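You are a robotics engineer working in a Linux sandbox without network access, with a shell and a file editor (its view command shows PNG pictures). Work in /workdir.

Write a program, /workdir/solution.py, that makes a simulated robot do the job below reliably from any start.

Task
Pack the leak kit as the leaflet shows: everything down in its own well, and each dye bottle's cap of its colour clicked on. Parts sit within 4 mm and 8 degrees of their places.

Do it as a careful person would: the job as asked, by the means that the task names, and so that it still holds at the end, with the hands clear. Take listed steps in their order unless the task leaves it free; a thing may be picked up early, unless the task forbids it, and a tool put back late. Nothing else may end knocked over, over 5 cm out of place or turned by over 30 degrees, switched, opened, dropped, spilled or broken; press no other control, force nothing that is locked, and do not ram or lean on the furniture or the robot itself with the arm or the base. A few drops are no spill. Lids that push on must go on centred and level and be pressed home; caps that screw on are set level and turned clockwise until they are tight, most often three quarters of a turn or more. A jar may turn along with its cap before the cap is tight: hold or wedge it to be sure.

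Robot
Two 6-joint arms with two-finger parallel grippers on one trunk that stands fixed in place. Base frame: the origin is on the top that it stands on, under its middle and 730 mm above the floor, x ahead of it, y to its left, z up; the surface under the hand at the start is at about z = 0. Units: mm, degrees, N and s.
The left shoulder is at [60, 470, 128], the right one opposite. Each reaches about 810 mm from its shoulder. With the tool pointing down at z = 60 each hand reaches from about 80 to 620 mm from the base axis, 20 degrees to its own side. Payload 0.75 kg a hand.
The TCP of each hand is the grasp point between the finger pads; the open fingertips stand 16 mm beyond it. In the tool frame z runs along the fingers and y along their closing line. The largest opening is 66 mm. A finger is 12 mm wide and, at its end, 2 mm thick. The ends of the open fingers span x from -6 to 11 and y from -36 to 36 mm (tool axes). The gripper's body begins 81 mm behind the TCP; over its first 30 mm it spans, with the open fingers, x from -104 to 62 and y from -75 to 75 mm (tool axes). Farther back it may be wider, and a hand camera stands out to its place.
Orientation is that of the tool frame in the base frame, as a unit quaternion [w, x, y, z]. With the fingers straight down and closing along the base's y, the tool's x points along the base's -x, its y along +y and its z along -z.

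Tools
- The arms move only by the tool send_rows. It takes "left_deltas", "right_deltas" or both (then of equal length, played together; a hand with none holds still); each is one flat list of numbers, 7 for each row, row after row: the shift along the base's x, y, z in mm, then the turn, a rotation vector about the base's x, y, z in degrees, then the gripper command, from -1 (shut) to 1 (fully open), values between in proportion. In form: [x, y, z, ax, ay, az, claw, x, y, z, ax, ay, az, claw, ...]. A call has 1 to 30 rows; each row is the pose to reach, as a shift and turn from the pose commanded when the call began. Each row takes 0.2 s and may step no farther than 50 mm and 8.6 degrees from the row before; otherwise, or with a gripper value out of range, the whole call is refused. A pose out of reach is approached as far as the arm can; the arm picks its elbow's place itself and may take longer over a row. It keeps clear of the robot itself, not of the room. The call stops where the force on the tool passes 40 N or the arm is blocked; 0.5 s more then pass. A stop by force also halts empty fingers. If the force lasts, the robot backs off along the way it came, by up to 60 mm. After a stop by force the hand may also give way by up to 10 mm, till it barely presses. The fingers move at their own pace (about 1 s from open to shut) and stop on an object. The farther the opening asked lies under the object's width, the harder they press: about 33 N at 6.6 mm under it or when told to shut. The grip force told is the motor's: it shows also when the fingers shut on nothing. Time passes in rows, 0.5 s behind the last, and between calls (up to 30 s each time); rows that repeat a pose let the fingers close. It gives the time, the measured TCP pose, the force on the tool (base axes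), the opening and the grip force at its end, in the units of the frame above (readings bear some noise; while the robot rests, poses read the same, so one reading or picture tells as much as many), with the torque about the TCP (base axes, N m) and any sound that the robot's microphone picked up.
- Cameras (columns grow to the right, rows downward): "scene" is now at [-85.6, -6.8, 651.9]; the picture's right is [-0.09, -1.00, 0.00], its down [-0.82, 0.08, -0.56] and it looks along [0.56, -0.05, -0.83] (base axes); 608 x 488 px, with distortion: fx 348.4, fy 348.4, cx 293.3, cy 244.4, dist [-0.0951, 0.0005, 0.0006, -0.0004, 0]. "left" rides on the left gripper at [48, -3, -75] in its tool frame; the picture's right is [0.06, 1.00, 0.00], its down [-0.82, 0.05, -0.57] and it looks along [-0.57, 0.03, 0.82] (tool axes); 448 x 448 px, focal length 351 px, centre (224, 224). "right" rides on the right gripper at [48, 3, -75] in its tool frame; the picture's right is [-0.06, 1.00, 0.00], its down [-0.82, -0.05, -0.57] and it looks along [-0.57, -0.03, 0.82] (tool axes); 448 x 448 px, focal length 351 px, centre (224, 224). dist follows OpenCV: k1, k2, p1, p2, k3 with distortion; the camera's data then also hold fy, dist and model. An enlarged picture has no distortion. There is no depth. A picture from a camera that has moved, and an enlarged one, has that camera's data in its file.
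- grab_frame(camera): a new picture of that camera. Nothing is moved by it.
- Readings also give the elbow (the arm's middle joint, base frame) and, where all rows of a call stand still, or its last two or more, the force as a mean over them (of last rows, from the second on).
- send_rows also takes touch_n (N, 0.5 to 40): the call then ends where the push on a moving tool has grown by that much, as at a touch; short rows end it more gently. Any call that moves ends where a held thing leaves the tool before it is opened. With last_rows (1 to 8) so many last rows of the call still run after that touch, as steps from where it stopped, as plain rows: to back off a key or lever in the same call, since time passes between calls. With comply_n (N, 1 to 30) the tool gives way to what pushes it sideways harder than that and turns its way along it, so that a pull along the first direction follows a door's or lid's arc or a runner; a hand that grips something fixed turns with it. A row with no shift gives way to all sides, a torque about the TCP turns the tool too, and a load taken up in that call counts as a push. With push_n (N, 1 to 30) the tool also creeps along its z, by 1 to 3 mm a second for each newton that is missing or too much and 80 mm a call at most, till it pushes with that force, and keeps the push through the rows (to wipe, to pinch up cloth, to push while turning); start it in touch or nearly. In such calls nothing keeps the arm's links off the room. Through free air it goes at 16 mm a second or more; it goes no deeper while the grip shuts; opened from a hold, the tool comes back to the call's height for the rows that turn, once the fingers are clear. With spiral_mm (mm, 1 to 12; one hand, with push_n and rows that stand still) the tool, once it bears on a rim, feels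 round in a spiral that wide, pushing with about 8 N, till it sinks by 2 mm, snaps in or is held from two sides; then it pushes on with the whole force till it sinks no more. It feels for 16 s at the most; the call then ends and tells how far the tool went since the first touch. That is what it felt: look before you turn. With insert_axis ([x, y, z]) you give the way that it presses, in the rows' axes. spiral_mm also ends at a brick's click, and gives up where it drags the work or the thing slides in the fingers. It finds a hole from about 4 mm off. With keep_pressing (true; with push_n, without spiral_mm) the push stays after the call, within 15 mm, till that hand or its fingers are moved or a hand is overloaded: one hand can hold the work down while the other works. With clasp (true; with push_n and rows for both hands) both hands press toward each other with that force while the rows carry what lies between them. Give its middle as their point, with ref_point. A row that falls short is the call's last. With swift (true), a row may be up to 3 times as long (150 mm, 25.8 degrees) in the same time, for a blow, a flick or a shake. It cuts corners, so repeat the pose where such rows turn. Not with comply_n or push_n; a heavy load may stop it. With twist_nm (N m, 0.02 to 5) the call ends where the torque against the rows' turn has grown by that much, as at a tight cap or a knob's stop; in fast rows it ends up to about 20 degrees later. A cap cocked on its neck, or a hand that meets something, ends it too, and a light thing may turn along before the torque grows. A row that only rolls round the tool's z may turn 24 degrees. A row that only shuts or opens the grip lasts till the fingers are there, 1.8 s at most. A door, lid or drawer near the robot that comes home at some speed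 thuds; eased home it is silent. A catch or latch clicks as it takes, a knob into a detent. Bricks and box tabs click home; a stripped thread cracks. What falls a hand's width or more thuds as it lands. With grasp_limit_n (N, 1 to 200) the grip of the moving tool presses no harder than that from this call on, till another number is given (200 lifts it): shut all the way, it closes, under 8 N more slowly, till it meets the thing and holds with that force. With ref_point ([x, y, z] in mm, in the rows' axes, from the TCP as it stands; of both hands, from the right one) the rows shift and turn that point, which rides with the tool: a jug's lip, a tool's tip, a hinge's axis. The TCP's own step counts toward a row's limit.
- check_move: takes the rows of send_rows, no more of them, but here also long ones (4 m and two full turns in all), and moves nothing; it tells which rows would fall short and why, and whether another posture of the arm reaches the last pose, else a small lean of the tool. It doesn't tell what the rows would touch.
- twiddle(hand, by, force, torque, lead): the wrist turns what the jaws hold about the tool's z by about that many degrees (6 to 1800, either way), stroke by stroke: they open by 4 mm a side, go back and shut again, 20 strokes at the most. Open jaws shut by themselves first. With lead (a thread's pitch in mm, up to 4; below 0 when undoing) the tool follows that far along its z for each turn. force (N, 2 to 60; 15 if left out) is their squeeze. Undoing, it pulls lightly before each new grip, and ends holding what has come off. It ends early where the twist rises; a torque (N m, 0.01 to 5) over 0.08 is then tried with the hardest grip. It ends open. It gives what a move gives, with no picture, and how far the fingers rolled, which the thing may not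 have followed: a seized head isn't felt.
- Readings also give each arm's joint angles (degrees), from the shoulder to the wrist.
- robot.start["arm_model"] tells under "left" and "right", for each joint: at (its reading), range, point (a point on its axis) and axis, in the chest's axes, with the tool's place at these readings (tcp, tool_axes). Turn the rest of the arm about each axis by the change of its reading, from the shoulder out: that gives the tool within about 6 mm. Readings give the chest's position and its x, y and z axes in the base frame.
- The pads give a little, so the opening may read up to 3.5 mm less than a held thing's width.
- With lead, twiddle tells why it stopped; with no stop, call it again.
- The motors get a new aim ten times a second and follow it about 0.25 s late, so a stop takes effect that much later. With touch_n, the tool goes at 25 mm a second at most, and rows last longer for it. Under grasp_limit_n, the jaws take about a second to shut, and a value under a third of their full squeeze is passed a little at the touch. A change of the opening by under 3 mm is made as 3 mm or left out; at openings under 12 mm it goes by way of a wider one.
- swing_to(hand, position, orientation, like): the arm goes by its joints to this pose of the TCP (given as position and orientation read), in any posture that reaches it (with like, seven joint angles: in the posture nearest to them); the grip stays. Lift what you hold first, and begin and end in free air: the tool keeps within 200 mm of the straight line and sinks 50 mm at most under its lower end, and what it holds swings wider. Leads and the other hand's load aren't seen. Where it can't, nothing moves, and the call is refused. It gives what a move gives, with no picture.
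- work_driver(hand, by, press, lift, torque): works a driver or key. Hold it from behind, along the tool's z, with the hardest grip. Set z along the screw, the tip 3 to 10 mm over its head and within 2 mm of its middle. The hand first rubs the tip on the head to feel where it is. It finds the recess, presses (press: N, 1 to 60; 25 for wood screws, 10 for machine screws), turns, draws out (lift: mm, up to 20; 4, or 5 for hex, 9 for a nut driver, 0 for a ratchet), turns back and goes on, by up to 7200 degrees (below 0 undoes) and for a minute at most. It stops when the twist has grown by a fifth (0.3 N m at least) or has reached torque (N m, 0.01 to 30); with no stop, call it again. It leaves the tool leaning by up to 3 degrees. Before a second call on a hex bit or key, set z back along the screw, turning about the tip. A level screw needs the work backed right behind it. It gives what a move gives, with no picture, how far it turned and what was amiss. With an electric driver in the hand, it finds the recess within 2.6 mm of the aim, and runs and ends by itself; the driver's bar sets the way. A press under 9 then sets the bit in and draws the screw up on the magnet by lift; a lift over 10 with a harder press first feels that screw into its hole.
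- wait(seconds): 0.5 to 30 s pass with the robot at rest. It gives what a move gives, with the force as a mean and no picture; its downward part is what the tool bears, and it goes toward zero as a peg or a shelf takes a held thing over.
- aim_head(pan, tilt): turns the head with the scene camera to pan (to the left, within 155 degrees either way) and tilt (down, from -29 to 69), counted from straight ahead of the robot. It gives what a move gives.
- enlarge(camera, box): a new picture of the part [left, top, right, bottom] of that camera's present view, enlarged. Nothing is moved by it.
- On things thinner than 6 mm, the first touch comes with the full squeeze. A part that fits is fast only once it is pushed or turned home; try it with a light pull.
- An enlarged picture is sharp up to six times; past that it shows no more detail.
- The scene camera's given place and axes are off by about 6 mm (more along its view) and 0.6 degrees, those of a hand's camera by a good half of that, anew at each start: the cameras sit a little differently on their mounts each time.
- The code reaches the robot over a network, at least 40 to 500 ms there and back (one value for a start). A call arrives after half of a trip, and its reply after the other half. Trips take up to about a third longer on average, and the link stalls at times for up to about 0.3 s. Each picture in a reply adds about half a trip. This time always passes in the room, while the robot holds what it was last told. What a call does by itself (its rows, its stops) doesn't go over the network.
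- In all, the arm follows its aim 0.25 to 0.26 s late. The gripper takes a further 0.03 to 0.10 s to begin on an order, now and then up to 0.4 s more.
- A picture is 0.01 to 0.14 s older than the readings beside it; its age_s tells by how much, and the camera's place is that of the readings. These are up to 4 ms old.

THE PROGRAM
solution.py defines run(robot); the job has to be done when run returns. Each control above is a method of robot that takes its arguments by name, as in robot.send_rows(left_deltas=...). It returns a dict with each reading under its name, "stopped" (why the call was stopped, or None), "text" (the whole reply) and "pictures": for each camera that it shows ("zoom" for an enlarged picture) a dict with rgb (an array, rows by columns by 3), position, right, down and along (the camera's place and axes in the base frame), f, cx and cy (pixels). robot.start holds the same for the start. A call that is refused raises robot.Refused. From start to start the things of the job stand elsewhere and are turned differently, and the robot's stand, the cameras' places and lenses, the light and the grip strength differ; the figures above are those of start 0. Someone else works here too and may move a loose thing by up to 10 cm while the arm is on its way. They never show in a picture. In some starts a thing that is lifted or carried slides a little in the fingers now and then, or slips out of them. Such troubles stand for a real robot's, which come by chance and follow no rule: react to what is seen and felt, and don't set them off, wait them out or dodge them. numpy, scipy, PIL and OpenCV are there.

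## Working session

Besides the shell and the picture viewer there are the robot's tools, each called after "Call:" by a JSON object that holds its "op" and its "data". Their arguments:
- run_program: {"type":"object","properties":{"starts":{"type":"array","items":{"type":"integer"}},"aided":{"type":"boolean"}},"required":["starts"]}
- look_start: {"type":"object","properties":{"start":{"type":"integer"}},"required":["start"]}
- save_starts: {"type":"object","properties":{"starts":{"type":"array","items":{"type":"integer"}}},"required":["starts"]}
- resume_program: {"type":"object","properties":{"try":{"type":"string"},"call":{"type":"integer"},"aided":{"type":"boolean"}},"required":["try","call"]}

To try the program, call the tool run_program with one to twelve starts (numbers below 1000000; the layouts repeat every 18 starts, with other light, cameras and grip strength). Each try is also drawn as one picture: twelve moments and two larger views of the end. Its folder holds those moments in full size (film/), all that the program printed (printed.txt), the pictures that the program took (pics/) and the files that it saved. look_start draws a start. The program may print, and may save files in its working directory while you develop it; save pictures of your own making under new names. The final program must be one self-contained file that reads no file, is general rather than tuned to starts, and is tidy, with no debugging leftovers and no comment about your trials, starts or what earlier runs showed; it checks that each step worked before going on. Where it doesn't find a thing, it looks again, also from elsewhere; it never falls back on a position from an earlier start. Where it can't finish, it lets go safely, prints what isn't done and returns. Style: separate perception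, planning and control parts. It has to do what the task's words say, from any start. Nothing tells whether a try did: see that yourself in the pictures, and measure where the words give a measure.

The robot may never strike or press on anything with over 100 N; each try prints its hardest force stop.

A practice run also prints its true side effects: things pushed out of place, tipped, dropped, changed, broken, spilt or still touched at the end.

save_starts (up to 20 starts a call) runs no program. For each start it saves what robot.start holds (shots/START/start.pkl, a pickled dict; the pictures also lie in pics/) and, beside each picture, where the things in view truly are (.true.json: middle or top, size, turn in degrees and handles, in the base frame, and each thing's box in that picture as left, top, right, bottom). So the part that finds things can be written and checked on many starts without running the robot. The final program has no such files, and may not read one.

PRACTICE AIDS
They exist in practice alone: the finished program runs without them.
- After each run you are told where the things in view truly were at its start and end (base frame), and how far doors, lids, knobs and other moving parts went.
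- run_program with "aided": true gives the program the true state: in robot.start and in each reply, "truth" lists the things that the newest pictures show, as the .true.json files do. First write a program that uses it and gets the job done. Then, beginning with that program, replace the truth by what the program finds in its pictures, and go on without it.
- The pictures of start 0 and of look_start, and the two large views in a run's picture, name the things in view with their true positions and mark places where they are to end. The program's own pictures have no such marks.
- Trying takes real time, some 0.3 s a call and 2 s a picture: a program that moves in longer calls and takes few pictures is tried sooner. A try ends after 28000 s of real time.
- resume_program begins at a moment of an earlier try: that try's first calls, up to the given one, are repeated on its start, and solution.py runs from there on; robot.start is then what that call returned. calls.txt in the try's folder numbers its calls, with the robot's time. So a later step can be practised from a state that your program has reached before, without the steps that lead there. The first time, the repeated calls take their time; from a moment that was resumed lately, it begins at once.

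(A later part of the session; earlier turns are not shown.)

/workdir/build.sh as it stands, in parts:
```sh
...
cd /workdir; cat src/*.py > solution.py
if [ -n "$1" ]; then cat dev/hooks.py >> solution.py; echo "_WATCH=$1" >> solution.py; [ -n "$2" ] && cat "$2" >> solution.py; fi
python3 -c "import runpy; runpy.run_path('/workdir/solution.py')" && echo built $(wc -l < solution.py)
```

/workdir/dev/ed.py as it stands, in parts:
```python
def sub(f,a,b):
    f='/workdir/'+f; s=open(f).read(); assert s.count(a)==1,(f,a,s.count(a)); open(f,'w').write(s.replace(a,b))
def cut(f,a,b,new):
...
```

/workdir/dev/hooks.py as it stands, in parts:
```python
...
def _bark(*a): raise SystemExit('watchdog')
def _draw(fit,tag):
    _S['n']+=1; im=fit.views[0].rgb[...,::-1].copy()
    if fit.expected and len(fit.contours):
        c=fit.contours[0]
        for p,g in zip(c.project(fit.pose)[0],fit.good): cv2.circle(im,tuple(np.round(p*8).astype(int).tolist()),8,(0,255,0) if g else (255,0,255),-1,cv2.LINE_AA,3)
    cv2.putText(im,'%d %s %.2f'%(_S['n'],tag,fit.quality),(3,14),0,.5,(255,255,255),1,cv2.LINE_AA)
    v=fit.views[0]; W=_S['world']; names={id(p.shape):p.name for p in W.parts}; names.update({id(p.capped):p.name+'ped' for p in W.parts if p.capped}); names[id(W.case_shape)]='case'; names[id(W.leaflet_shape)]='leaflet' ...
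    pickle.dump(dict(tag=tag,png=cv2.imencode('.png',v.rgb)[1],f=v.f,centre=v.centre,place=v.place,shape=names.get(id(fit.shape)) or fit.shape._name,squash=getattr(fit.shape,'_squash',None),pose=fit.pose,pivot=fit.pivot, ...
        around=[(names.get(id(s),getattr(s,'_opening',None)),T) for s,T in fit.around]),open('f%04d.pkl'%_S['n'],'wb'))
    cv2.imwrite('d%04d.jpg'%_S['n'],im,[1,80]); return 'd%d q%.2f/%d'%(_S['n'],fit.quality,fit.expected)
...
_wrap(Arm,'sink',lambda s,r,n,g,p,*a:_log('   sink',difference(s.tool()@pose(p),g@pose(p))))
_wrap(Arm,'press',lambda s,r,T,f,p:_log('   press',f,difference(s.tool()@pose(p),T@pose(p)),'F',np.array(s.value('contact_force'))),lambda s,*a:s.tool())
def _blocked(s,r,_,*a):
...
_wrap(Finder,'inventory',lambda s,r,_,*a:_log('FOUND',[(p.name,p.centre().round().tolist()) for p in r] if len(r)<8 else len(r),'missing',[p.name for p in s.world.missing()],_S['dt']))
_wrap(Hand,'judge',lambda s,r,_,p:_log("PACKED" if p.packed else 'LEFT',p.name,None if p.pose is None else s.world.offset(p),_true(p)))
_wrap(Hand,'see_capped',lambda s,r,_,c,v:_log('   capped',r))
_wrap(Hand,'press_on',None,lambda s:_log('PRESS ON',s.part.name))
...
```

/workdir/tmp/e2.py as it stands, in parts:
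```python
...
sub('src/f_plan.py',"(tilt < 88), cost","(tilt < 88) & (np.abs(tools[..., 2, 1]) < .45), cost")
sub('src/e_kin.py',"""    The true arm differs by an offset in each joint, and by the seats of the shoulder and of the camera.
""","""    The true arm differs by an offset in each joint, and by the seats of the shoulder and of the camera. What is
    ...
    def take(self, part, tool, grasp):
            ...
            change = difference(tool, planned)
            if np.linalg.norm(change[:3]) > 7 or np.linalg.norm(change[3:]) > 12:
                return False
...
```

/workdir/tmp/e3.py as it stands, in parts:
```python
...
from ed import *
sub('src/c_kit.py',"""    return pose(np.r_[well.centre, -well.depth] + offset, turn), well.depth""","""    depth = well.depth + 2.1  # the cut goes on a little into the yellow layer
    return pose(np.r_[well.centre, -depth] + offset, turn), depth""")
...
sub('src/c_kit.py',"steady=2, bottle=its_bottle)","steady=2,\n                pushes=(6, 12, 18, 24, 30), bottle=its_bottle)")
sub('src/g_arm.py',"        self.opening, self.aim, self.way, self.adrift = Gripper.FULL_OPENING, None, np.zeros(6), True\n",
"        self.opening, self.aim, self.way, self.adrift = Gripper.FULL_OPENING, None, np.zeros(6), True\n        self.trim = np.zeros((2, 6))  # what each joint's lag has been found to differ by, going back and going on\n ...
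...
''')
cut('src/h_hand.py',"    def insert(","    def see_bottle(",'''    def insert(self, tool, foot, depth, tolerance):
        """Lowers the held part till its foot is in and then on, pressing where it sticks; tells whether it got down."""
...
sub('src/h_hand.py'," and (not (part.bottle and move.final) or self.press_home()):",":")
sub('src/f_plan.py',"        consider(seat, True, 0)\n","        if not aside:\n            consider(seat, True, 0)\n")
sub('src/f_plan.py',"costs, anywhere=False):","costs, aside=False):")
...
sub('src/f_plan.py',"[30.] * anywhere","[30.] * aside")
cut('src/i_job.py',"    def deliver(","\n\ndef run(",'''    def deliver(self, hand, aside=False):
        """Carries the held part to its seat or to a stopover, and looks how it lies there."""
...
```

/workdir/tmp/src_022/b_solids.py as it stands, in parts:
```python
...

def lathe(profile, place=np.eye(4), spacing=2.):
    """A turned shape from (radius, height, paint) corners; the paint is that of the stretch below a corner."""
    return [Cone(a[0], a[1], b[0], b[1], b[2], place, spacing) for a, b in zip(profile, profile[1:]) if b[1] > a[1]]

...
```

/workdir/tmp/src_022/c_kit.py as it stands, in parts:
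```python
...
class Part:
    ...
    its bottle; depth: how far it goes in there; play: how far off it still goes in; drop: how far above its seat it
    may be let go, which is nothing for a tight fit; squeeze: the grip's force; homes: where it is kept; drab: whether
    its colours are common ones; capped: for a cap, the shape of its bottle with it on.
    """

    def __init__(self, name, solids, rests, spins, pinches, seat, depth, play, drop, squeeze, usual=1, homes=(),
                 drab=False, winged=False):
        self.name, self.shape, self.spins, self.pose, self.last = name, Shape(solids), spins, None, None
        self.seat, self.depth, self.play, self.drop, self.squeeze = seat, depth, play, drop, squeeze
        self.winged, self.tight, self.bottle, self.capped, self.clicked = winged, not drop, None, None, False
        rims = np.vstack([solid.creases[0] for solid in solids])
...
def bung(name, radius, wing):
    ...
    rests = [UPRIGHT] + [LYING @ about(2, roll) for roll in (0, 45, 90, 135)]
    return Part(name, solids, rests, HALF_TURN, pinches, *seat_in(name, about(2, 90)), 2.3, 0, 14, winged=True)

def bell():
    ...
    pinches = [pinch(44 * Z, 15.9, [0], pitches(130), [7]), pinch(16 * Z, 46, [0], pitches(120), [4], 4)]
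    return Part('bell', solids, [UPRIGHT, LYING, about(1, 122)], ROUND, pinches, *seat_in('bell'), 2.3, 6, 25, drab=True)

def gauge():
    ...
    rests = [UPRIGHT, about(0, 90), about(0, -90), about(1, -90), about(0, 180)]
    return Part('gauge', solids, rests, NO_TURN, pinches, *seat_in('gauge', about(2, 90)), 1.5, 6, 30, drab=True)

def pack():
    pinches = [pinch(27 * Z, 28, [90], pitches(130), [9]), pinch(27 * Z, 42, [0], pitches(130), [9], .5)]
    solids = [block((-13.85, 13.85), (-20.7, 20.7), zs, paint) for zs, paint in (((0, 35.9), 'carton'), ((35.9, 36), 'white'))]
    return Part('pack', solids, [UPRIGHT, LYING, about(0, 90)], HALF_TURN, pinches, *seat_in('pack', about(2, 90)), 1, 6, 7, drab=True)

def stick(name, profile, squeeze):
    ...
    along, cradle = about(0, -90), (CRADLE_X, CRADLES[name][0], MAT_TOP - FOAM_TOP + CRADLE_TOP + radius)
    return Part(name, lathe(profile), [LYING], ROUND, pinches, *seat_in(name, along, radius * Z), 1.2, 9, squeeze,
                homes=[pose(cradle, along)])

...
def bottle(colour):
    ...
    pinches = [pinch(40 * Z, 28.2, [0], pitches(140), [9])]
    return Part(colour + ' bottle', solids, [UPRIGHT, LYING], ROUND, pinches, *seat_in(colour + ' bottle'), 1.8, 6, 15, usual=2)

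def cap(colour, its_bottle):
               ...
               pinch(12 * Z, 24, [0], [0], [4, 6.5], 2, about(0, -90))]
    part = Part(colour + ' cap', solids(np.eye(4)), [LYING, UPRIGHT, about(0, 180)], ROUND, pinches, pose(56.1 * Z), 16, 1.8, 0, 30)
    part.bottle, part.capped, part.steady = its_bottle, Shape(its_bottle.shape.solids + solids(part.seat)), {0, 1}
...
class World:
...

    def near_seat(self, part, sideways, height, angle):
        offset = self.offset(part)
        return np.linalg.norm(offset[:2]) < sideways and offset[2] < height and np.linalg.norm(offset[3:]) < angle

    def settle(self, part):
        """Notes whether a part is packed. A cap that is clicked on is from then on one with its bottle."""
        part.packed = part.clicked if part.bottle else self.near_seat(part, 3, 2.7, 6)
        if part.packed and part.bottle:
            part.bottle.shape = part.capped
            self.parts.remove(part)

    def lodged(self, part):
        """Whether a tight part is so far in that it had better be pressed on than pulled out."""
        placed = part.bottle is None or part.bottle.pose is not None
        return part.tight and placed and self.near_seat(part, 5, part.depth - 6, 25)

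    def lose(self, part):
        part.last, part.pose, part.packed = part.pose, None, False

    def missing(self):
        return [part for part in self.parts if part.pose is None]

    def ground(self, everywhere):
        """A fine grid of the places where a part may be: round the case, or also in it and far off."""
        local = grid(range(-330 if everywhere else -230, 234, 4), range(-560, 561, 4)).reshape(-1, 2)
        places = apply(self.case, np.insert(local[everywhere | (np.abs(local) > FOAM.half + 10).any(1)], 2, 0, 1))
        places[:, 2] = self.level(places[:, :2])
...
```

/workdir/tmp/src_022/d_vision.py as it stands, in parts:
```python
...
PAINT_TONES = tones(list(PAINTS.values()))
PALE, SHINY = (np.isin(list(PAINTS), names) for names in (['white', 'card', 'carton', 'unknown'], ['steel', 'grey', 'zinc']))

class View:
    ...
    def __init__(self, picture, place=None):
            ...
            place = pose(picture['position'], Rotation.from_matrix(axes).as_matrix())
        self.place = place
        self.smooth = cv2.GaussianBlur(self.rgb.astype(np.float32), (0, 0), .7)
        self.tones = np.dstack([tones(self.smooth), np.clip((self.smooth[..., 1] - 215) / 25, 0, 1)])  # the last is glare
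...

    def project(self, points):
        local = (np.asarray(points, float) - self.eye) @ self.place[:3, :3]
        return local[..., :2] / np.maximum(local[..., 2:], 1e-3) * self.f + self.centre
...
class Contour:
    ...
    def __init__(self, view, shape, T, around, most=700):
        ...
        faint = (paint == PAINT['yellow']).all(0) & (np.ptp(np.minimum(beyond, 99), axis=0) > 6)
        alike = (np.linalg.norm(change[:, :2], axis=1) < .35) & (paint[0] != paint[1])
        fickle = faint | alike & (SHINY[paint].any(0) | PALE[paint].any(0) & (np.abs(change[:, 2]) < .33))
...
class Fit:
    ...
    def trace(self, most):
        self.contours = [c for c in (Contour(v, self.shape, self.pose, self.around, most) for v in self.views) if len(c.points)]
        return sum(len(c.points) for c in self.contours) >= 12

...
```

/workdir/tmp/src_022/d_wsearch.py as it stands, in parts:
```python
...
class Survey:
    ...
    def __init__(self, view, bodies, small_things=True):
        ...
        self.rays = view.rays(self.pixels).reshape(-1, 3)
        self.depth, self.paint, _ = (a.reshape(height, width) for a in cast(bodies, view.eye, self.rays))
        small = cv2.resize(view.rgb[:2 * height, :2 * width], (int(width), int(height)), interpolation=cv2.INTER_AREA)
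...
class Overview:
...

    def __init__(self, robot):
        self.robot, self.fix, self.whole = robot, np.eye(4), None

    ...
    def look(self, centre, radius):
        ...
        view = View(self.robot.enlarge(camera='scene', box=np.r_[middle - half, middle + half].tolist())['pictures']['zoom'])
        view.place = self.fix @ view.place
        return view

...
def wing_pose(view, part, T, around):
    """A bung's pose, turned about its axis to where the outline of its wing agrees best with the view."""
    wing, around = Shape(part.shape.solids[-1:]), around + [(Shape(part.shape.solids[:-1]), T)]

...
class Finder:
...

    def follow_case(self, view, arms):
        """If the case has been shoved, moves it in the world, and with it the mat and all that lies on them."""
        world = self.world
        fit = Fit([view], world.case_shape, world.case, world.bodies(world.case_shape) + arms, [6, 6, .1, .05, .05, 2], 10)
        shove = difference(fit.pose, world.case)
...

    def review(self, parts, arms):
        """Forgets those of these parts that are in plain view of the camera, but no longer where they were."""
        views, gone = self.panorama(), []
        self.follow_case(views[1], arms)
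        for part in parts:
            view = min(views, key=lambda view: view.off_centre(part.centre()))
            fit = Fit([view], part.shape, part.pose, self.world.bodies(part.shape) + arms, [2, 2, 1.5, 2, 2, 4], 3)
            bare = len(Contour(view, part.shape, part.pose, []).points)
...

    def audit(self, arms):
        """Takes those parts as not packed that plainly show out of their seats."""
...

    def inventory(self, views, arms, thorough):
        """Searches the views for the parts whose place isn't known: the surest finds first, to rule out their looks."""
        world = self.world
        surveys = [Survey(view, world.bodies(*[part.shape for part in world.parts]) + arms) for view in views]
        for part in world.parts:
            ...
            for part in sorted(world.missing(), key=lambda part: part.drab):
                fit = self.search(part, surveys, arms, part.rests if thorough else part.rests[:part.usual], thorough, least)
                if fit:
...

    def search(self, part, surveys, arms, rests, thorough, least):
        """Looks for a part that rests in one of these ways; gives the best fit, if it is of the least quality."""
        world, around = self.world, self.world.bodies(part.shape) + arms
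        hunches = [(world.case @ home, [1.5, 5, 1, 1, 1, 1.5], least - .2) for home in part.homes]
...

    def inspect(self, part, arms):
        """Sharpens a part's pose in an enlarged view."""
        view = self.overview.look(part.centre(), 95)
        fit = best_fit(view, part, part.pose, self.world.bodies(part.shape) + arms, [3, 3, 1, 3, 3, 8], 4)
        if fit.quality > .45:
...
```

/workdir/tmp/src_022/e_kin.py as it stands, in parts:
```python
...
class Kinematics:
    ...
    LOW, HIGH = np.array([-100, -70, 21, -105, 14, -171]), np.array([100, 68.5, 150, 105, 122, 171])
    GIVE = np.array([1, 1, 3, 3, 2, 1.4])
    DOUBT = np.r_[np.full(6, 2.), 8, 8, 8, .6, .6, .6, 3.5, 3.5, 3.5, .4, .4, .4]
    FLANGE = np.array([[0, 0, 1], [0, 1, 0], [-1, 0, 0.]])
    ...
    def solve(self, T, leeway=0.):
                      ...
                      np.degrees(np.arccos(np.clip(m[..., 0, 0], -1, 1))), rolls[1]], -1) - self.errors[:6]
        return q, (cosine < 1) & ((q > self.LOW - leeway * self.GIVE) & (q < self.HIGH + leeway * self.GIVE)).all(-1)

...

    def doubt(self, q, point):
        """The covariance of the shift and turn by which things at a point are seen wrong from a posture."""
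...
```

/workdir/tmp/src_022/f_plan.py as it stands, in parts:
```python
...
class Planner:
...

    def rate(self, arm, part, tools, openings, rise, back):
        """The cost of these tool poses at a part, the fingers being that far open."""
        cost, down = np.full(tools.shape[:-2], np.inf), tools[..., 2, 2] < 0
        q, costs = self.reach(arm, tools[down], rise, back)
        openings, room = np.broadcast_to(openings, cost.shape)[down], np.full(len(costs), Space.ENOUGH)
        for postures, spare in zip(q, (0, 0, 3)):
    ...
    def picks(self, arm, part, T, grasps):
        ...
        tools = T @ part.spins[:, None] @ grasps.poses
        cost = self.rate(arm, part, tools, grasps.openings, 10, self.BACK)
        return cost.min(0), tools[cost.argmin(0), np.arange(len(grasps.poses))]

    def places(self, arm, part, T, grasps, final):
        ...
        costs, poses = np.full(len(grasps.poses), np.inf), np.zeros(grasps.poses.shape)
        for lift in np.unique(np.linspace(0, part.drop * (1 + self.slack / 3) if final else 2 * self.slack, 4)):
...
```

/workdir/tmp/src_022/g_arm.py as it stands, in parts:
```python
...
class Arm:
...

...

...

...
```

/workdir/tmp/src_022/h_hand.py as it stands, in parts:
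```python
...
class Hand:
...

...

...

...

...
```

```bash
cd /workdir; cat > dev/e1.py <<'EOF'
from ed import *
# ---- solids: steel shows few edges
sub('src/b_solids.py','''    return [Cone(a[0], a[1], b[0], b[1], b[2], place, spacing) for a, b in zip(profile, profile[1:]) if b[1] > a[1]]''',
'''    return [Cone(a[0], a[1], b[0], b[1], b[2], place, 7. if b[2] == 'steel' else 2.) for a, b in zip(profile, profile[1:]) if b[1] > a[1]]''')
sub('src/b_solids.py','def lathe(profile, place=np.eye(4), spacing=2.):','def lathe(profile, place=np.eye(4)):')
# ---- kit
sub('src/c_kit.py','''may be let go, which is nothing for a tight fit; squeeze: the grip's force; homes: where it is kept; drab: whether
    its colours are common ones; capped: for a cap, the shape of its bottle with it on.''',
'''may be let go; push: the usual force for a tight fit; squeeze: the grip's force; homes: where it is kept; drab:
    whether its colours are common ones; capped: for a cap, the shape of its bottle with it on; bias: how far beside
    its seat to aim, as learnt where it caught.''')
sub('src/c_kit.py','''seat, depth, play, drop, squeeze, usual=1, homes=(),
                 drab=False, winged=False):''','''seat, depth, play, squeeze, drop=0, push=0, usual=1,
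                 homes=(), drab=False, winged=False):''')
sub('src/c_kit.py','''self.play, self.drop, self.squeeze = seat, depth, play, drop, squeeze
        self.winged, self.tight, self.bottle, self.capped, self.clicked = winged, not drop, None, None, False''',
'''self.play, self.squeeze, self.drop, self.push = seat, depth, play, squeeze, drop, push
        self.winged, self.bottle, self.capped, self.clicked, self.bias = winged, None, None, False, np.zeros(3)''')
sub('src/c_kit.py',"2.3, 0, 14, winged=True)","2.3, 30, push=20, winged=True)")
sub('src/c_kit.py',"2.3, 6, 25, drab=True)","2.3, 25, drop=6, drab=True)")
sub('src/c_kit.py',"1.5, 6, 30, drab=True)","1.5, 30, drop=6, drab=True)")
sub('src/c_kit.py',"1, 6, 7, drab=True)","1, 7, drop=6, drab=True)")
sub('src/c_kit.py',"1.2, 9, squeeze,\n                homes","1.2, squeeze, drop=9,\n                homes")
sub('src/c_kit.py',"1.8, 6, 15, usual=2)","1.8, 15, drop=6, usual=2)")
sub('src/c_kit.py',"16, 1.8, 0, 30)","16, 1.8, 30, push=9)")
sub('src/c_kit.py','''    solids = [block((-13.85, 13.85), (-20.7, 20.7), zs, paint) for zs, paint in (((0, 35.9), 'carton'), ((35.9, 36), 'white'))]
''','''    solids = [Pebble((14.08, 21.14, 18.1), 2.1, 'carton', pose(18 * Z))]
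''')
cut('src/c_kit.py','    def near_seat(','    def lose(','''    def near_seat(self, part, sideways, height, angle):
        """Whether a part is within so much of its seat; its ends may be 2 mm higher than its middle."""
        if part.pose is None or part.bottle and part.bottle.pose is None:
            return False
        offset = self.offset(part)
        ends = apply(part.pose - part.nearest(self.seat(part), part.pose), part.skin)[:, 2].max()
        return np.linalg.norm(offset[:2]) < sideways and max(offset[2], ends - 2) < height and np.linalg.norm(offset[3:]) < angle

    def settle(self, part):
        """Notes whether a part is packed. A cap that is clicked on is from then on one with its bottle."""
        part.packed = part.clicked if part.bottle else self.near_seat(part, 3, 2.5, 6)
        if part.packed and part.bottle:
            part.bottle.shape = part.capped
            self.parts.remove(part)

    def lodged(self, part):
        """Whether a tight part is so far in that it had better be pressed on than pulled out."""
        return part.push > 0 and self.near_seat(part, 5, part.depth - 6, 25)

    def note_lean(self, part):
        """A part that has caught on the rim of its well leans away from there: it is to be aimed that way."""
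        lean = np.cross(self.offset(part)[3:], Z)
        if not part.push and np.linalg.norm(lean) > 2:
            part.bias = .6 * (part.bias + part.play * unit(lean))

''')
# ---- vision: screens
sub('src/d_vision.py','''PALE, SHINY = (np.isin(list(PAINTS), names) for names in (['white', 'card', 'carton', 'unknown'], ['steel', 'grey', 'zinc']))''',
'''PALE, SHINY, DULL = (np.isin(list(PAINTS), names) for names in (
    ['white', 'card', 'carton', 'unknown'], ['steel', 'grey', 'zinc'], ['foam', 'wall']))''')
sub('src/d_vision.py','''        self.place = place
        self.smooth''','''        self.place, self.robot_parts = place, []
        self.smooth''')
sub('src/d_vision.py','''    def project(self, points):
        local = (np.asarray(points, float) - self.eye)''','''    def screen(self, bodies):
        """Notes the parts of the robot that may be in the camera's way."""
        self.robot_parts = [(shape, inverse(self.place) @ T) for shape, T in bodies]
        return self

    def screens(self):
        return [(shape, self.place @ T) for shape, T in self.robot_parts]

    def project(self, points):
        local = (np.asarray(points, float) - self.eye)''')
sub('src/d_vision.py','''        alike = (np''','''        faint |= (paint == PAINT['steel']).any(0) & DULL[paint].any(0)
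        alike = (np''')
sub('src/d_vision.py','''        self.contours = [c for c in (Contour(v, self.shape, self.pose, self.around, most) for v in self.views) if len(c.points)]
''','''        contours = [Contour(view, self.shape, self.pose, self.around + view.screens(), most) for view in self.views]
        self.contours = [contour for contour in contours if len(contour.points)]
''')
f='src/d_wsearch.py'
sub(f,"cast(bodies, view.eye, self.rays))","cast(bodies + view.screens(), view.eye, self.rays))")
sub(f,'''    def __init__(self, robot):
        self.robot, self.fix, self.whole = robot, np.eye(4), None''','''    def __init__(self, robot, arms):
        self.robot, self.arms, self.fix, self.whole = robot, arms, np.eye(4), None''')
sub(f,'''        view.place = self.fix @ view.place
        return view''','''        view.place = self.fix @ view.place
        return view.screen(self.arms())''')
sub(f,"around + [(Shape(part.shape.solids[:-1]), T)]","around + view.screens() + [(Shape(part.shape.solids[:-1]), T)]")
sub(f,"def follow_case(self, view, arms):","def follow_case(self, view):")
sub(f,"world.bodies(world.case_shape) + arms,","world.bodies(world.case_shape),")
sub(f,"def review(self, parts, arms):","def review(self, parts):")
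sub(f,"self.follow_case(views[1], arms)","self.follow_case(views[1])")
sub(f,"self.world.bodies(part.shape) + arms, [2, 2, 1.5","self.world.bodies(part.shape), [2, 2, 1.5")
cut(f,"    def audit(self, arms):","    def inventory(",'''    def case_view(self, centre):
        """An enlarged view of a piece of the case, set right by the case itself."""
        world, view = self.world, self.overview.look(centre, 100)
        fit = Fit([view], world.case_shape, world.case, world.bodies(world.case_shape), [1.5, 1.5, .3, .03, .03, .4], 4,
                  apply(inverse(world.case), [centre])[0])
        if fit.quality > .55:
            view.place = world.case @ inverse(fit.pose) @ view.place
        return view

    def triangulate(self, part, view):
        """Fits a part in the case to a view from the hand and one from the head together, which tell its height."""
        fit = Fit([view, self.case_view(part.centre())], part.shape, part.pose, self.world.bodies(part.shape), [2, 2, 3, 3, 3, 4], 5)
        if fit.quality > .4:
            part.pose = fit.pose

    def audit(self):
        """Forgets the places of those packed parts that plainly show out of their seats."""
        world = self.world
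        self.follow_case(self.overview.look(world.case[:3, 3], 235))
        views = [self.case_view(centre) for centre in apply(world.case, [(0, y, 10) for y in (-100, 0, 100)])]
        for part in [part for part in world.parts if part.packed]:
            view = min(views, key=lambda view: view.off_centre(part.centre()))
            fit = Fit([view], part.shape, part.pose, world.bodies(part.shape), [1.5, 1.5, 2, 3, 3, 4], 5)
            seen, part.pose = part.pose, fit.pose
            if fit.expected > 30 and not (fit.quality > .4 and world.near_seat(part, 4, 3.5, 8)):
                world.lose(part)
            else:
                part.pose = seen

''')
sub(f,"def inventory(self, views, arms, thorough):","def inventory(self, views, thorough):")
sub(f,"for part in world.parts]) + arms) for view","for part in world.parts])) for view")
sub(f,"self.search(part, surveys, arms, part","self.search(part, surveys, part")
sub(f,"def search(self, part, surveys, arms, rests,","def search(self, part, surveys, rests,")
sub(f,"world, around = self.world, self.world.bodies(part.shape) + arms","world, around = self.world, self.world.bodies(part.shape)")
sub(f,"def inspect(self, part, arms):","def inspect(self, part):")
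sub(f,"self.world.bodies(part.shape) + arms, [3, 3, 1","self.world.bodies(part.shape), [3, 3, 1")
# ---- kinematics: give
f='src/e_kin.py'
sub(f,"    GIVE = np.array([1, 1, 3, 3, 2, 1.4])\n","    LEEWAY = np.array([1, 1, 3, 3, 2, 1.4])\n    STIFFNESS = np.array([43, 265, 227, 10, 37, 10.4])  # N m / rad\n")
sub(f,"leeway * self.GIVE) & (q < self.HIGH + leeway * self.GIVE)","leeway * self.LEEWAY) & (q < self.HIGH + leeway * self.LEEWAY)")
sub(f,'''    def doubt(self, q, point):''','''    def give(self, q, point):
        """How far beyond the joints to aim for each newton that a point of the tool is to press down with, and how far
        the point would then go if nothing held it."""
        places = (self.nominal(q[..., None, :] + .01 * np.eye(7, 6))[0] @ pose(point))[..., :3, 3]
        slope = (places[..., :6, :] - places[..., 6:, :]) / .01
        turns = -np.degrees(np.degrees(slope[..., 2]) / 1000 / self.STIFFNESS)
        return turns, (turns[..., None] * slope).sum(-2)

    def doubt(self, q, point):''')
# ---- planner
f='src/f_plan.py'
sub(f,'''    def rate(self, arm, part, tools, openings, rise, back):
        """The cost of these tool poses at a part, the fingers being that far open."""''','''    def rate(self, arm, part, tools, openings, rise, back, push):
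        """The cost of these tool poses at a part, the fingers being that far open, and pressing down with a push."""''')
sub(f,'''        openings, room = np.broadcast_to''','''        if push:
            ok = np.isfinite(costs)
            costs[ok] += (np.linalg.norm(self.spaces[arm].kin.give(q[0, ok], Gripper.TIP)[1][:, :2], axis=1) * push / 12) ** 2
        openings, room = np.broadcast_to''')
sub(f,"grasps.openings, 10, self.BACK)\n","grasps.openings, 10, self.BACK, part.push * (T is part.pose and self.world.lodged(part)))\n")
sub(f,'''        for lift in np.unique(np.linspace(0, part.drop * (1 + self.slack / 3) if final else 2 * self.slack, 4)):
            todo = np.flatnonzero(costs > .3 * lift + 1.5)
''','''        most = part.drop * (1 + self.slack / 3) if final else 2 * self.slack
        for lift in np.unique(np.linspace(0, most, 13 if final and len(costs) == 1 else 4)):
            fall = .3 * lift + final * max(lift - part.depth + 2, 0)
            todo = np.flatnonzero(costs > fall + 1.5)
''')
sub(f,"final * part.depth - lift + 10, 35) + .3 * lift","final * part.depth - lift + 10, 35, final * part.push) + fall")
# ---- arm
f='src/g_arm.py'
sub(f,"    STIFFNESS = np.array([43, 265, 227, 10, 37, 10.4])  # N m / rad\n","")
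cut(f,"    def press(self, force, point):","    def relax(",'''    def stray(self, goal):
        """The level shift and the turn that would bring the fingertips in line with the goal."""
        return difference(goal @ pose(Gripper.TIP), self.tool() @ pose(Gripper.TIP)) * (1, 1, 0, 1, 1, 1)

    def press(self, force, step):
        """Presses straight down with the fingertips, by aiming past the joints as far as they give under that force
        (N), and aside by a shift and turn."""
        q, self.way = self.joints(), SHOULDER
        aside = np.linalg.solve(self.kin.jacobian(q, Gripper.TIP), step)
        self.play([q + aside + force * self.kin.give(q, Gripper.TIP)[0] - self.lag(q, self.way)] * 3)

''')
sub(f,'''        return View(self.robot.grab_frame(camera=self.name)['pictures'][self.name], self.tool() @ self.kin.lens())''',
'''        view = View(self.robot.grab_frame(camera=self.name)['pictures'][self.name], self.tool() @ self.kin.lens())
        return view.screen([(Gripper.shape(self.width() + 2 * (self.opening == 0)), self.tool())])''')
# ---- hand
f='src/h_hand.py'
cut(f,"    def around(self, *left_out):","    def travel(","")
s=open('/workdir/'+f).read().replace('self.around(','self.world.bodies('); open('/workdir/'+f,'w').write(s)
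sub(f,"for shape, T in around[:-1]] + around[-1:]","for shape, T in around]")
sub(f,'''        view, doubt = self.arm.look(), 2 * self.kin.doubt(self.arm.joints(), point)
''','''        view, doubt = self.arm.look(), 2 * self.kin.doubt(self.arm.joints(), point)
        if self.part:
            self.part.pose = self.arm.tool() @ self.hold
''')
sub(f,'''    def scout(self):''','''    def overlook(self, part):
        """Goes where the camera looks down on a part in the case."""
        postures, spots = self.viewpoints()
        cost = np.linalg.norm(spots - part.centre(), axis=1) + np.abs(postures[:, 3:] * (.3, 0, .1)).sum(1)
        self.travel(postures[(cost + 1000 * (self.space.gaps(postures, self.arm.opening) < 16)).argmin()])

    def scout(self):''')
sub(f,'''Gives up where the part turns out to lie otherwise than planned
        for, or to be packed already."""''','''Gives up where the part turns out to lie otherwise than planned
        for."""''')
sub(f,"            world.settle(part)\n            tool = part.pose @ grip","            tool = part.pose @ grip")
sub(f,"if part.packed or np.linalg.norm(change[:3]) > 7","if np.linalg.norm(change[:3]) > 7")
cut(f,"    def set_down(self, move):","    def press_on(self):",'''    def set_down(self, move):
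        """Brings the held part over its target, lines it up by sight, lowers it and lets go. Gives up where the part
        has shifted in the fingers too far for this move."""
        arm, part, planned = self.arm, self.part, self.hold
        end = move.tool @ planned
        lift = (end - move.target)[2, 3]
        depth, play = max(part.depth * move.final - lift, 0), part.play if move.final else 3.5
        self.travel(self.kin.heaved(self.kin.solve(shifted(move.tool, depth * Z))[0], self.HOVER))
        for offset in self.OFFSETS:
            for _ in range(3):
                view = self.register(end[:3, 3])
                self.check_hold(view)
                if part.bottle and move.final:
                    end = self.see_bottle(view)
                tool = shifted(part.nearest(end, part.pose), play * offset + part.bias) @ inverse(self.hold)
                change, foot = difference(tool, move.tool), self.hold[:3, 3]
                if np.linalg.norm(change[:3]) > 6 or np.linalg.norm(change[3:]) > 8:
                    return False
                entry = shifted(tool, max(depth - 1.5, 0) * Z)
                if not arm.line_up(entry, foot, self.tolerance(play)):
                    break
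            if self.insert(tool, depth) if move.final else arm.lower(tool, foot) < 6:
                part.pose = shifted(part.nearest(end, part.pose), -lift * Z)
                self.let_go()
                return True
            arm.heave(max(self.HOVER - arm.height(entry, foot), 3))
        raise Setback('it does not go in')

    def insert(self, tool, depth):
        """Lowers the held part till its foot is in, and then on; tells whether it got down or at least well in."""
        arm, part, goal, first = self.arm, self.part, (tool @ self.hold)[2, 3], max(depth - 5, 0)
        if arm.lower(shifted(tool, first * Z), self.hold[:3, 3], 2 if first else 1.2) > 2.5:
            return False
        if first:
            self.drive_home(tool)
        self.check_hold(arm.look())
        if arm.clicked and part.bottle or part.pose[2, 3] - goal < max(depth - 8, 2.5):
            return True
        self.world.note_lean(part)
        return False

    def drive_home(self, tool):
        """Takes the held part straight down. Where it sticks, presses ever harder, but the less the more the tool leans,
        and pushes back against all that would take the fingertips out of line."""
        arm, part, foot = self.arm, self.part, self.hold[:3, 3]
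        height = max(arm.height(tool, foot), 1)
        for level in np.linspace(height, 0, int(height / 8) + 2)[1:]:
            if arm.sink(shifted(tool, level * Z), foot, self.tolerance(part.play) + .5) > 3:
                break
        force, most, lean = 2., min(27, 14 / np.linalg.norm(tool[:2, 2])) if part.push else 4, np.zeros(6)
        for _ in range(10 if part.push else 2):
            stray, home = arm.stray(tool), arm.clicked if part.bottle else arm.height(tool, foot) < .8
            straight = part.bottle or not part.push or (np.abs(stray) < self.STRAIGHT).all()
            if home and straight or np.linalg.norm(arm.value('contact_force')) > 33:
                break
            force, lean = min(force + 3.5 * (not home), most), np.clip(lean + .7 * stray, -4 * self.STRAIGHT, 4 * self.STRAIGHT)
            arm.press(force, stray + lean)
        arm.relax()

''')
sub(f,"    HOVER = 9.\n","    HOVER = 9.\n    STRAIGHT = np.array([1.5, 1.5, 1, 1.5, 1.5, 1.2])\n")
cut(f,"    def judge(self, part):","    def see_bottle(","")
# ---- job
f='src/i_job.py'
sub(f,"Overview(robot))","Overview(robot, self.arms))")
s=open('/workdir/'+f).read().replace(', self.arms(), ',', ').replace(', self.arms())',')').replace('audit(self.arms())','audit()'); open('/workdir/'+f,'w').write(s)
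cut(f,"    def advance(self, part):","    def deliver(",'''    def judge(self, hand, part):
        """Looks how a part lies: from the hand where it is and, if that is at its well, also from the head."""
        world, view = self.world, hand.register(part.centre())
        if hand.see(part, view, 4):
            if part.bottle is None and world.near_seat(part, 8, 12, 30):
                hand.park()
                self.finder.triangulate(part, view)
                world.note_lean(part)
            world.settle(part)

    def advance(self, part):
        """Takes a part one move nearer to being packed."""
        lost = part.pose is None
        self.locate(part)
        if lost and part.bottle is None and self.world.near_seat(part, 6, 6, 12):
            hand = self.use('left' if part.centre()[1] > 0 else 'right')
            hand.overlook(part)
            return self.judge(hand, part)
        for _ in range(3):
            part.steady.add(part.present_rest())
            first = (self.lenient.any_move(part, part.grasps) if self.world.lodged(part) else self.planner.first_move(part)
                     or self.lenient.first_move(part) or self.lenient.any_move(part, part.skewed_grasps()))
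            if first is None:
                raise Setback(f'no hand can take the {part.name}')
            hand = self.use(first[0])
            if hand.grasp(part, *first[1:]):
                if self.world.lodged(part):
                    hand.press_on()
                    return self.judge(hand, part)
                hand.lift()
                return self.deliver(hand)
        raise Setback(f'the pose of the {part.name} is in doubt')

''')
sub(f,"return hand.judge(part)\n        raise Setback(f'the {part.name} keeps","return self.judge(hand, part)\n        raise Setback(f'the {part.name} keeps")
# ---- hooks
f='dev/hooks.py'
sub(f,'''def _draw(fit,tag):
    _S['n']+=1; im=fit.views[0].rgb[...,::-1].copy()
    if fit.expected and len(fit.contours):
        c=fit.contours[0]
        for p,g in zip(c.project(fit.pose)[0],fit.good):''','''def _draw(fit,tag,k=0):
    _S['n']+=1; v=fit.views[k]; im=v.rgb[...,::-1].copy()
    if fit.expected and any(c.view is v for c in fit.contours):
        c=[c for c in fit.contours if c.view is v][0]
        for p,g in zip(c.project(fit.pose)[0],fit.good[0 if c is fit.contours[0] else len(fit.contours[0].points):]):''')
sub(f,"    v=fit.views[0]; W=_S","    W=_S")
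sub(f,"for s,T in fit.around]),","for s,T in fit.around+v.screens()]),")
sub(f,"_wrap(Arm,'press',lambda s,r,T,f,p:_log('   press',f,difference(s.tool()@pose(p),T@pose(p)),'F',np.array(s.value('contact_force'))),lambda s,*a:s.tool())",
"_wrap(Arm,'stray',lambda s,r,_,g:_log('   stray',r[[0,1,3,4,5]],'h%.1f'%s.height(g,Gripper.TIP),'F',np.array(s.value('contact_force')).round().astype(int)))")
sub(f,"_wrap(Hand,'judge',lambda s,r,_,p:","_wrap(Packer,'judge',lambda s,r,_,h,p:")
sub(f,"_wrap(Hand,'see_capped'","""_wrap(Fit,'__init__',lambda s,r,_,views,*a,**k:_log('   both',_draw(s,'near'),_draw(s,'far',1),difference(s.pose@pose(s.pivot),s._args[0]@pose(s.pivot))) if len(views)>1 else 0)
_wrap(Hand,'overlook',None,lambda s,p:_log('OVERLOOK',p.name))
_wrap(Hand,'see_capped'""")
EOF
cd dev && python3 e1.py && cd .. && grep -n "tight\|arms\b" src/*.py | cut -c1-150; ./build.sh 3300
```

```text
src/c_kit.py:106:    may be let go; push: the usual force for a tight fit; squeeze: the grip's force; homes: where it is kept; drab:
src/c_kit.py:300:        """Whether a tight part is so far in that it had better be pressed on than pulled out."""
src/d_wsearch.py:112:    def __init__(self, robot, arms):
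src/d_wsearch.py:113:        self.robot, self.arms, self.fix, self.whole = robot, arms, np.eye(4), None
src/d_wsearch.py:129:        return view.screen(self.arms())
src/f_plan.py:196:    def resting_poses(self, part, rest, arms):
src/f_plan.py:197:        """Poses on the mat or on the foam where the part rests safely, with room round it, in reach of these arms."""
src/f_plan.py:214:        far = [np.min([np.linalg.norm(spots[:, :2] - self.spaces[arm].kin.shoulder[:2], axis=1) for arm in side], 0) for side in arm
src/i_job.py:11:        self.finder = Finder(self.world, Overview(robot, self.arms))
src/i_job.py:28:    def arms(self):
src/i_job.py:46:        """Finds everything, and calibrates the arms."""
built 2396
```

```bash
cd /workdir; cat > dev/e1.py <<'EOF'
from ed import *
f='src/i_job.py'
sub(f,"        lost = part.pose is None\n","")
sub(f,"if lost and part.bottle is None","if part.last is not None and part.bottle is None")
f='src/c_kit.py'
sub(f,"        part.packed = part.clicked if part.bottle else self.near_seat(part, 3, 2.5, 6)","        part.last, part.packed = None, part.clicked if part.bottle else self.near_seat(part, 3, 2.5, 6)")
sub(f,'''        if not part.push and np.linalg.norm(lean) > 2:
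            part.bias = .6 * (part.bias + part.play * unit(lean))''','''        part.bias = .6 * (part.bias + part.play * unit(lean) * (np.linalg.norm(lean) > 2 and not part.push))''')
sub(f,"bias: how far beside\n    its seat to aim, as learnt where it caught.","bias: how far beside\n    its seat to aim, as learnt where it caught; last: where it was, if it has been lost and not looked at closely since.")
f='src/h_hand.py'
cut(f,"        if arm.lower(shifted(tool, first * Z), self.hold[:3, 3]","    def drive_home(",'''        entered = arm.lower(shifted(tool, first * Z), self.hold[:3, 3], 2 if first else 1.2) < 2.5
        if entered and first:
            self.drive_home(tool)
        self.check_hold(arm.look())
        if entered and (arm.clicked and part.bottle or part.pose[2, 3] - goal < max(depth - 8, 2.5)):
            return True
        self.world.note_lean(part)
        return False

''')
EOF
cd dev && python3 e1.py && cd .. && ./build.sh 3300; cd dev; (timeout 560 python3 t_plan.py 0 1 2 3 4 5 6 7 8 > ../tmp/p1.txt 2>&1 &  timeout 560 python3 t_plan.py 9 10 11 12 13 14 15 16 17 > ../tmp/p2.txt 2>&1; wait); cat ../tmp/p1.txt ../tmp/p2.txt
```

```text
built 2393
0 widest:l30/1-30F>r0/0-0/1 long:r33/2-30/9 short:l33/2-30/9 green b:l10/0-10F>r10/0-10/0 bluec:~r40/inf-50/3 redc:l0/1-0M>l30/2-60/9 7s
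1 widest:l0/0-0M>r30/1-30/5 long:r33/2-30/9 short:l33/2-30/9 redc:l10/1-10M>r50/3-40/4 6s
2 widest:l0/0-0F>r10/0-10/1 long:r42/6-40/12 short:l24/1-20/8 green b:l0/0-0F>r20/1-20/1 bluec:r0/1-0M>r50/3-40/4 redc:l0/1-0M>l50/3-40/4 greenc:r10/1-10M>r30/3-60/4 10s
3 widest:l40/3-40/8 narrowest:r40/3-40F>l0/0-0/1 gauge:r30/1-30M>r30/1-30M>r30/1-30M> bell:r60/6-60/10 long:l42/7-40/12 short:l17/1-10/7 torch:~r48/inf-40/7 green b:l20/0-20F>r30/2-30/1 bluec:~NOPICK 8s
4 widest:l0/0-0M>r30/2-30/7 narrow:l30/1-30/7 gauge:r20/0-20M>r10/0-10/3 long:~r41/inf-30/10 short:l51/8-50/14 green b:l20/0-20F>r20/0-20/1 redc:l45/5-0M>r50/3-40/4 greenc:r45/6-0M>r30/3-60/4 10s
5 widest:l50/4-50/10 long:~r48/inf-40/17 short:l33/3-30/12 green b:l10/0-10F>r30/1-30/1 bluec:r0/1-0M>r30/3-60/3 redc:l10/1-10M>l50/3-40/6 9s
6 widest:l10/0-10F>r20/0-20/2 long:l33/3-30/9 green b:l10/0-10F>r30/1-30/1 bluec:r20/1-20M>r30/3-60/4 redc:l0/1-0M>l50/3-40/4 greenc:r0/1-0M>r30/3-60/4 12s
7 widest:l20/0-20F>r20/1-20/4 narrowest:r30/1-30/9 gauge:r30/3-30/8 long:l24/1-20/8 green b:l20/0-20M>l20/0-20M>l20/0-20M> redc:l10/1-10M>l50/3-40/4 7s
8 long:r33/6-30/9 short:l24/2-20/8 green b:l20/0-20F>r20/1-20/1 bluec:r0/1-0M>r50/3-40/4 greenc:r0/1-0M>r30/3-60/4 5s
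9 widest:l0/0-0M>r30/1-30/5 long:r33/2-30/9 short:l33/2-30/9 green b:l10/0-10F>r10/0-10/0 redc:~NOPICK greenc:~r15/inf-0M>r30/3-60/4 7s
10 widest:l50/7-50/10 narrow:l10/1-10M>l20/0-20/4 long:r33/2-30/9 short:l33/2-30/9 green b:l10/0-10F>r20/1-20/1 redc:l30/3-60/9 5s
11 widest:l50/4-50/10 long:r33/2-30/9 short:l33/3-30/10 green b:l10/0-10F>r10/0-10/0 greenc:r10/1-80/14 5s
12 widest:l20/0-20F>r20/0-20/2 gauge:r10/0-10M>r30/1-30/4 long:l33/3-30/9 green b:l10/0-10F>r30/1-30/1 bluec:~r30/inf-0M>r30/3-60/4 7s
13 widest:l30/1-30F>r20/0-20/4 narrow:l30/1-30/7 long:~r41/inf-41/22 short:l51/8-50/14 green b:l20/0-20F>r30/1-30/1 bluec:r10/1-10M>r50/3-40/4 redc:l10/1-10M>l30/3-60/6 greenc:r10/1-80/14 13s
14 widest:l60/7-60/10 long:r33/2-30/9 short:l33/2-30/9 green b:l10/0-10F>r10/0-10/0 redc:l10/1-10M>l40/4-50/5 greenc:r0/1-0M>r30/3-60/4 8s
15 long:l33/3-30/9 redc:l30/2-0M>l30/3-60/4 5s
16 widest:l20/1-20F>r20/0-20/4 narrow:l30/1-30/7 long:~r41/inf-30/10 short:~l41/inf-33/14 green b:l30/1-30F>r30/1-30/1 redc:~l20/1-70/16 greenc:~NOPICK 9s
17 widest:l40/2-40/8 narrowest:r40/2-40F>l0/0-0/1 gauge:r30/1-30F>l20/0-20/3 bell:r60/6-60/10 long:l42/7-40/12 short:l17/1-10/8 torch:~r48/inf-40/7 bluec:r10/1-10M>r30/3-60/4 redc:l30/7-60/9 greenc:r30/3-0M>r30/3-60/3 9s
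```

```bash
cd /workdir/dev; cat scenedata.py; cat > t_scene.py <<'EOF'
from env import *
from scenedata import SC
class Ov:
    def __init__(s,L): s.L=L; s.fix=np.eye(4)
    def view(s,x): v=View(x['pic']); v.place=s.fix@v.place; return v
    def look(s,c,r): return s.view([x for x in s.L if x['tag']==('case' if r==330 else 'leaflet')][0])
for k in [int(a) for a in sys.argv[1:]] or SC:
    L=SC[k]; W=World(); ov=Ov(L); F=Finder(W,ov); t=time.time()
    tr=dict(zip(NAMES,L[1]['truth'])); rod=tr['long rod']['centre']; C=pose([rod[0]-172,rod[1]-15,42])
    F.find_case(); F.find_leaflet(.7); back=C@inverse(W.case); Q={}
    old=F.search
    def search(p,*a): f=old(p,*a); Q[p.name]=f and f.quality; return f
    F.search=search
    F.inventory([ov.view(x) for x in L if x['tag']=='tile'],False); out=[]
    for p in W.parts:
        if p.pose is None: out.append(p.name+' NONE'); continue
        c=apply(back@p.pose,[p.shape.middle])[0]; e=min(np.linalg.norm(c-t['centre']) for t in L[1]['truth'] if t['name'].split()[-1]==p.name.split()[-1] and (p.name.split()[-1] in('cap','bottle') or t is tr[p.name]))
        if e>4 or p.name in('pack','long rod','short rod'): out.append('%s %.0f q%.2f'%(p.name,e,Q[p.name])+('!!!' if e>5 else ''))
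    print(k,' | '.join(out),flush=True)
EOF
timeout 500 python3 t_scene.py
```

```text
import pickle,glob
SC={int(p.split('start')[1].split('/')[0]):pickle.load(open(p,'rb')) for p in glob.glob('/workdir/runs/01[01]_start*/log.pkl')}
SC={k:v for k,v in sorted(SC.items()) if len(v)>20}
2 pack 1 q0.99 | long rod 1 q0.61 | short rod 1 q0.64
4 pack 1 q0.97 | long rod 1 q0.62 | short rod 1 q0.58
7 pack 2 q0.99 | long rod 1 q0.54 | short rod 1 q0.73
8 pack 2 q0.98 | long rod 1 q0.57 | short rod 1 q0.56
9 pack 1 q0.95 | long rod 1 q0.60 | short rod 1 q0.60
13 pack 1 q0.97 | long rod 1 q0.58 | short rod 1 q0.58
14 pack 1 q0.99 | long rod 1 q0.58 | short rod 1 q0.61
```

```bash
cd /workdir/dev; cat > v.py <<'EOF'
from refit import *
I=pickle.load(open('/workdir/tmp/I22.pkl','rb'))
for r,n,shape,tag,hand,reach in I:
    if shape in('long rod','short rod') and tag!='held' and hand:
        d=load(r,n); p=PART[shape]; W.case=d['case']; p.pose=d['pose']
        if not W.near_seat(p,10,12,20): continue
        f=Fit([d['view']],p.shape,d['args'][0],d['bodies'],d['args'][1],d['args'][2]); p.pose=f.pose; t=truth_of(d)
        # the same view against the other (possibly empty) well
        o=PART['short rod' if shape=='long rod' else 'long rod']; e=Fit([d['view']],o.shape,W.seat(o),d['bodies'][-1:]+[(W.case_shape,W.case),(p.shape,p.pose)],[4,4,1.5,1.5,1.5,8],4)
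        print(r[4:],n,shape,'q%.2f/%d'%(f.quality,f.expected),W.offset(p).round(1),t['centre'][2],t['tilt'],'other q%.2f/%d'%(e.quality,e.expected))
EOF
timeout 500 python3 v.py
```

```text
start0 127 long rod q0.79/138 [-1.3 -0.1 -1.2  0.2 -0.   0.2] 41.0 20 other q0.25/88
start0 138 short rod q0.84/141 [ 0.8  0.3 -1.1  0.3 -0.  -0.2] 41.0 26 other q0.95/84
start2 140 long rod q0.89/75 [-1.  -0.5  0.3  0.3  0.  -0.2] 41.0 11 other q0.53/59
start2 151 short rod q0.95/131 [ 1.1  0.9 -1.5 -0.1 -0.  -0. ] 41.0 29 other q0.93/45
start4 319 long rod q0.81/96 [ 0.6  0.1 -1.2 -0.5 -0.  -0.5] 41.0 11 other q0.41/75
start4 320 long rod q0.82/96 [ 0.6  0.1 -1.2 -1.1 -0.  -0.6] 41.0 11 other q0.41/75
start4 334 short rod q0.75/138 [ 2.5  0.7 -0.5 -0.3 -0.  -0.2] 41.0 47 other q0.76/37
start7 158 long rod q0.65/79 [-1.5  2.8  0.8 -0.  -0.  -0. ] 44.0 11 other q0.33/48
start7 159 long rod q0.93/84 [-1.6  1.1  4.4  3.9  0.   0.3] 44.0 11 other q0.33/48
start7 161 long rod q0.86/137 [-1.5  1.7  3.8  4.6  0.   0.5] 44.0 11 other q0.43/118
start7 163 long rod q0.85/135 [-1.5  1.7  4.   4.3  0.   0.4] 44.0 11 other q0.64/90
start7 173 long rod q0.50/137 [ 0.1 -0.3 -0.4  0.6  0.  -0.1] 41.0 11 other q0.37/86
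start7 174 long rod q0.50/137 [ 0.  -0.2  0.   1.1  0.  -0.1] 41.0 11 other q0.37/86
start7 187 short rod q0.83/103 [-1.5  1.6 -0.7 -0.6 -0.   0. ] 41.0 2 other q0.94/17
start10 183 long rod q0.54/121 [ 1.2 -0.3 -0.6 -0.1  0.  -1.4] 41.0 11 other q0.23/94
start10 184 long rod q0.56/116 [-1.4 -0.5 -1.5 -1.5  0.   1.7] 41.0 11 other q0.23/94
start10 193 short rod q0.83/144 [-0.8  0.5 -1.5  0.4 -0.  -0.2] 41.0 11 other q0.67/88
start13 205 long rod q0.57/74 [-1.7 -0.5 -0.1  0.2  0.  -1.5] 44.0 50 other q0.45/44
start13 206 long rod q0.52/63 [ 5.1 -1.9  1.7 -3.5 -0.  -3.2] 44.0 50 other q0.45/44
start13 219 short rod q0.82/143 [ 1.6 -0.4 -1.4  0.2  0.  -0.1] 41.0 56 other q0.51/55
```

```bash
cd /workdir/dev; cat > v.py <<'EOF'
from t_plan import *
ims=[]
for k,name in((3,'blue cap'),(9,'red cap'),(16,'green cap'),(3,'gauge'),(7,'green bottle'),(16,'red cap')):
    W,arms=world(k); p=[p for p in W.parts if p.name==name][0]
    L=inverse(W.case)@p.pose; print(k,name,'case',W.case[:2,3],'leaf',W.leaflet[:2,3].round(),heading(W.leaflet[:3,0]).round(),'local',apply(L,[p.middle])[0],'axis',L[:3,2],'x',L[:3,0])
    pic=pickle.load(open(f'/workdir/shots/{k}/start.pkl','rb'))['pictures']['scene']; v=View(pic)
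    c=v.project(p.centre()); s=3.5
    ims.append(cv2.warpAffine(pic['rgb'][...,::-1].copy(),np.array([[s,0,200-s*c[0]],[0,s,170-s*c[1]]]),(400,340),flags=cv2.INTER_CUBIC))
cv2.imwrite('/workdir/tmp/m.png',np.vstack([np.hstack(ims[:3]),np.hstack(ims[3:])]))
EOF
timeout 300 python3 v.py
```

```text
3 blue cap case [483.  80.] leaf [207.  73.] 2.0 local [128. -81. -20.] axis [-0.97 -0.22  0.  ] x [-0. -0. -1.]Traceback (most recent call last):
  File "/workdir/dev/v.py", line 5, in <module>
    L=inverse(W.case)@p.pose; print(k,name,'case',W.case[:2,3],'leaf',W.leaflet[:2,3].round(),heading(W.leaflet[:3,0]).round(),'local',apply(L,[p.middle])[0],'axis',L[:3,2],'x',L[:3,0])
                                                                      ~~~~~~~~~^^^^^^
TypeError: 'NoneType' object is not subscriptable
```

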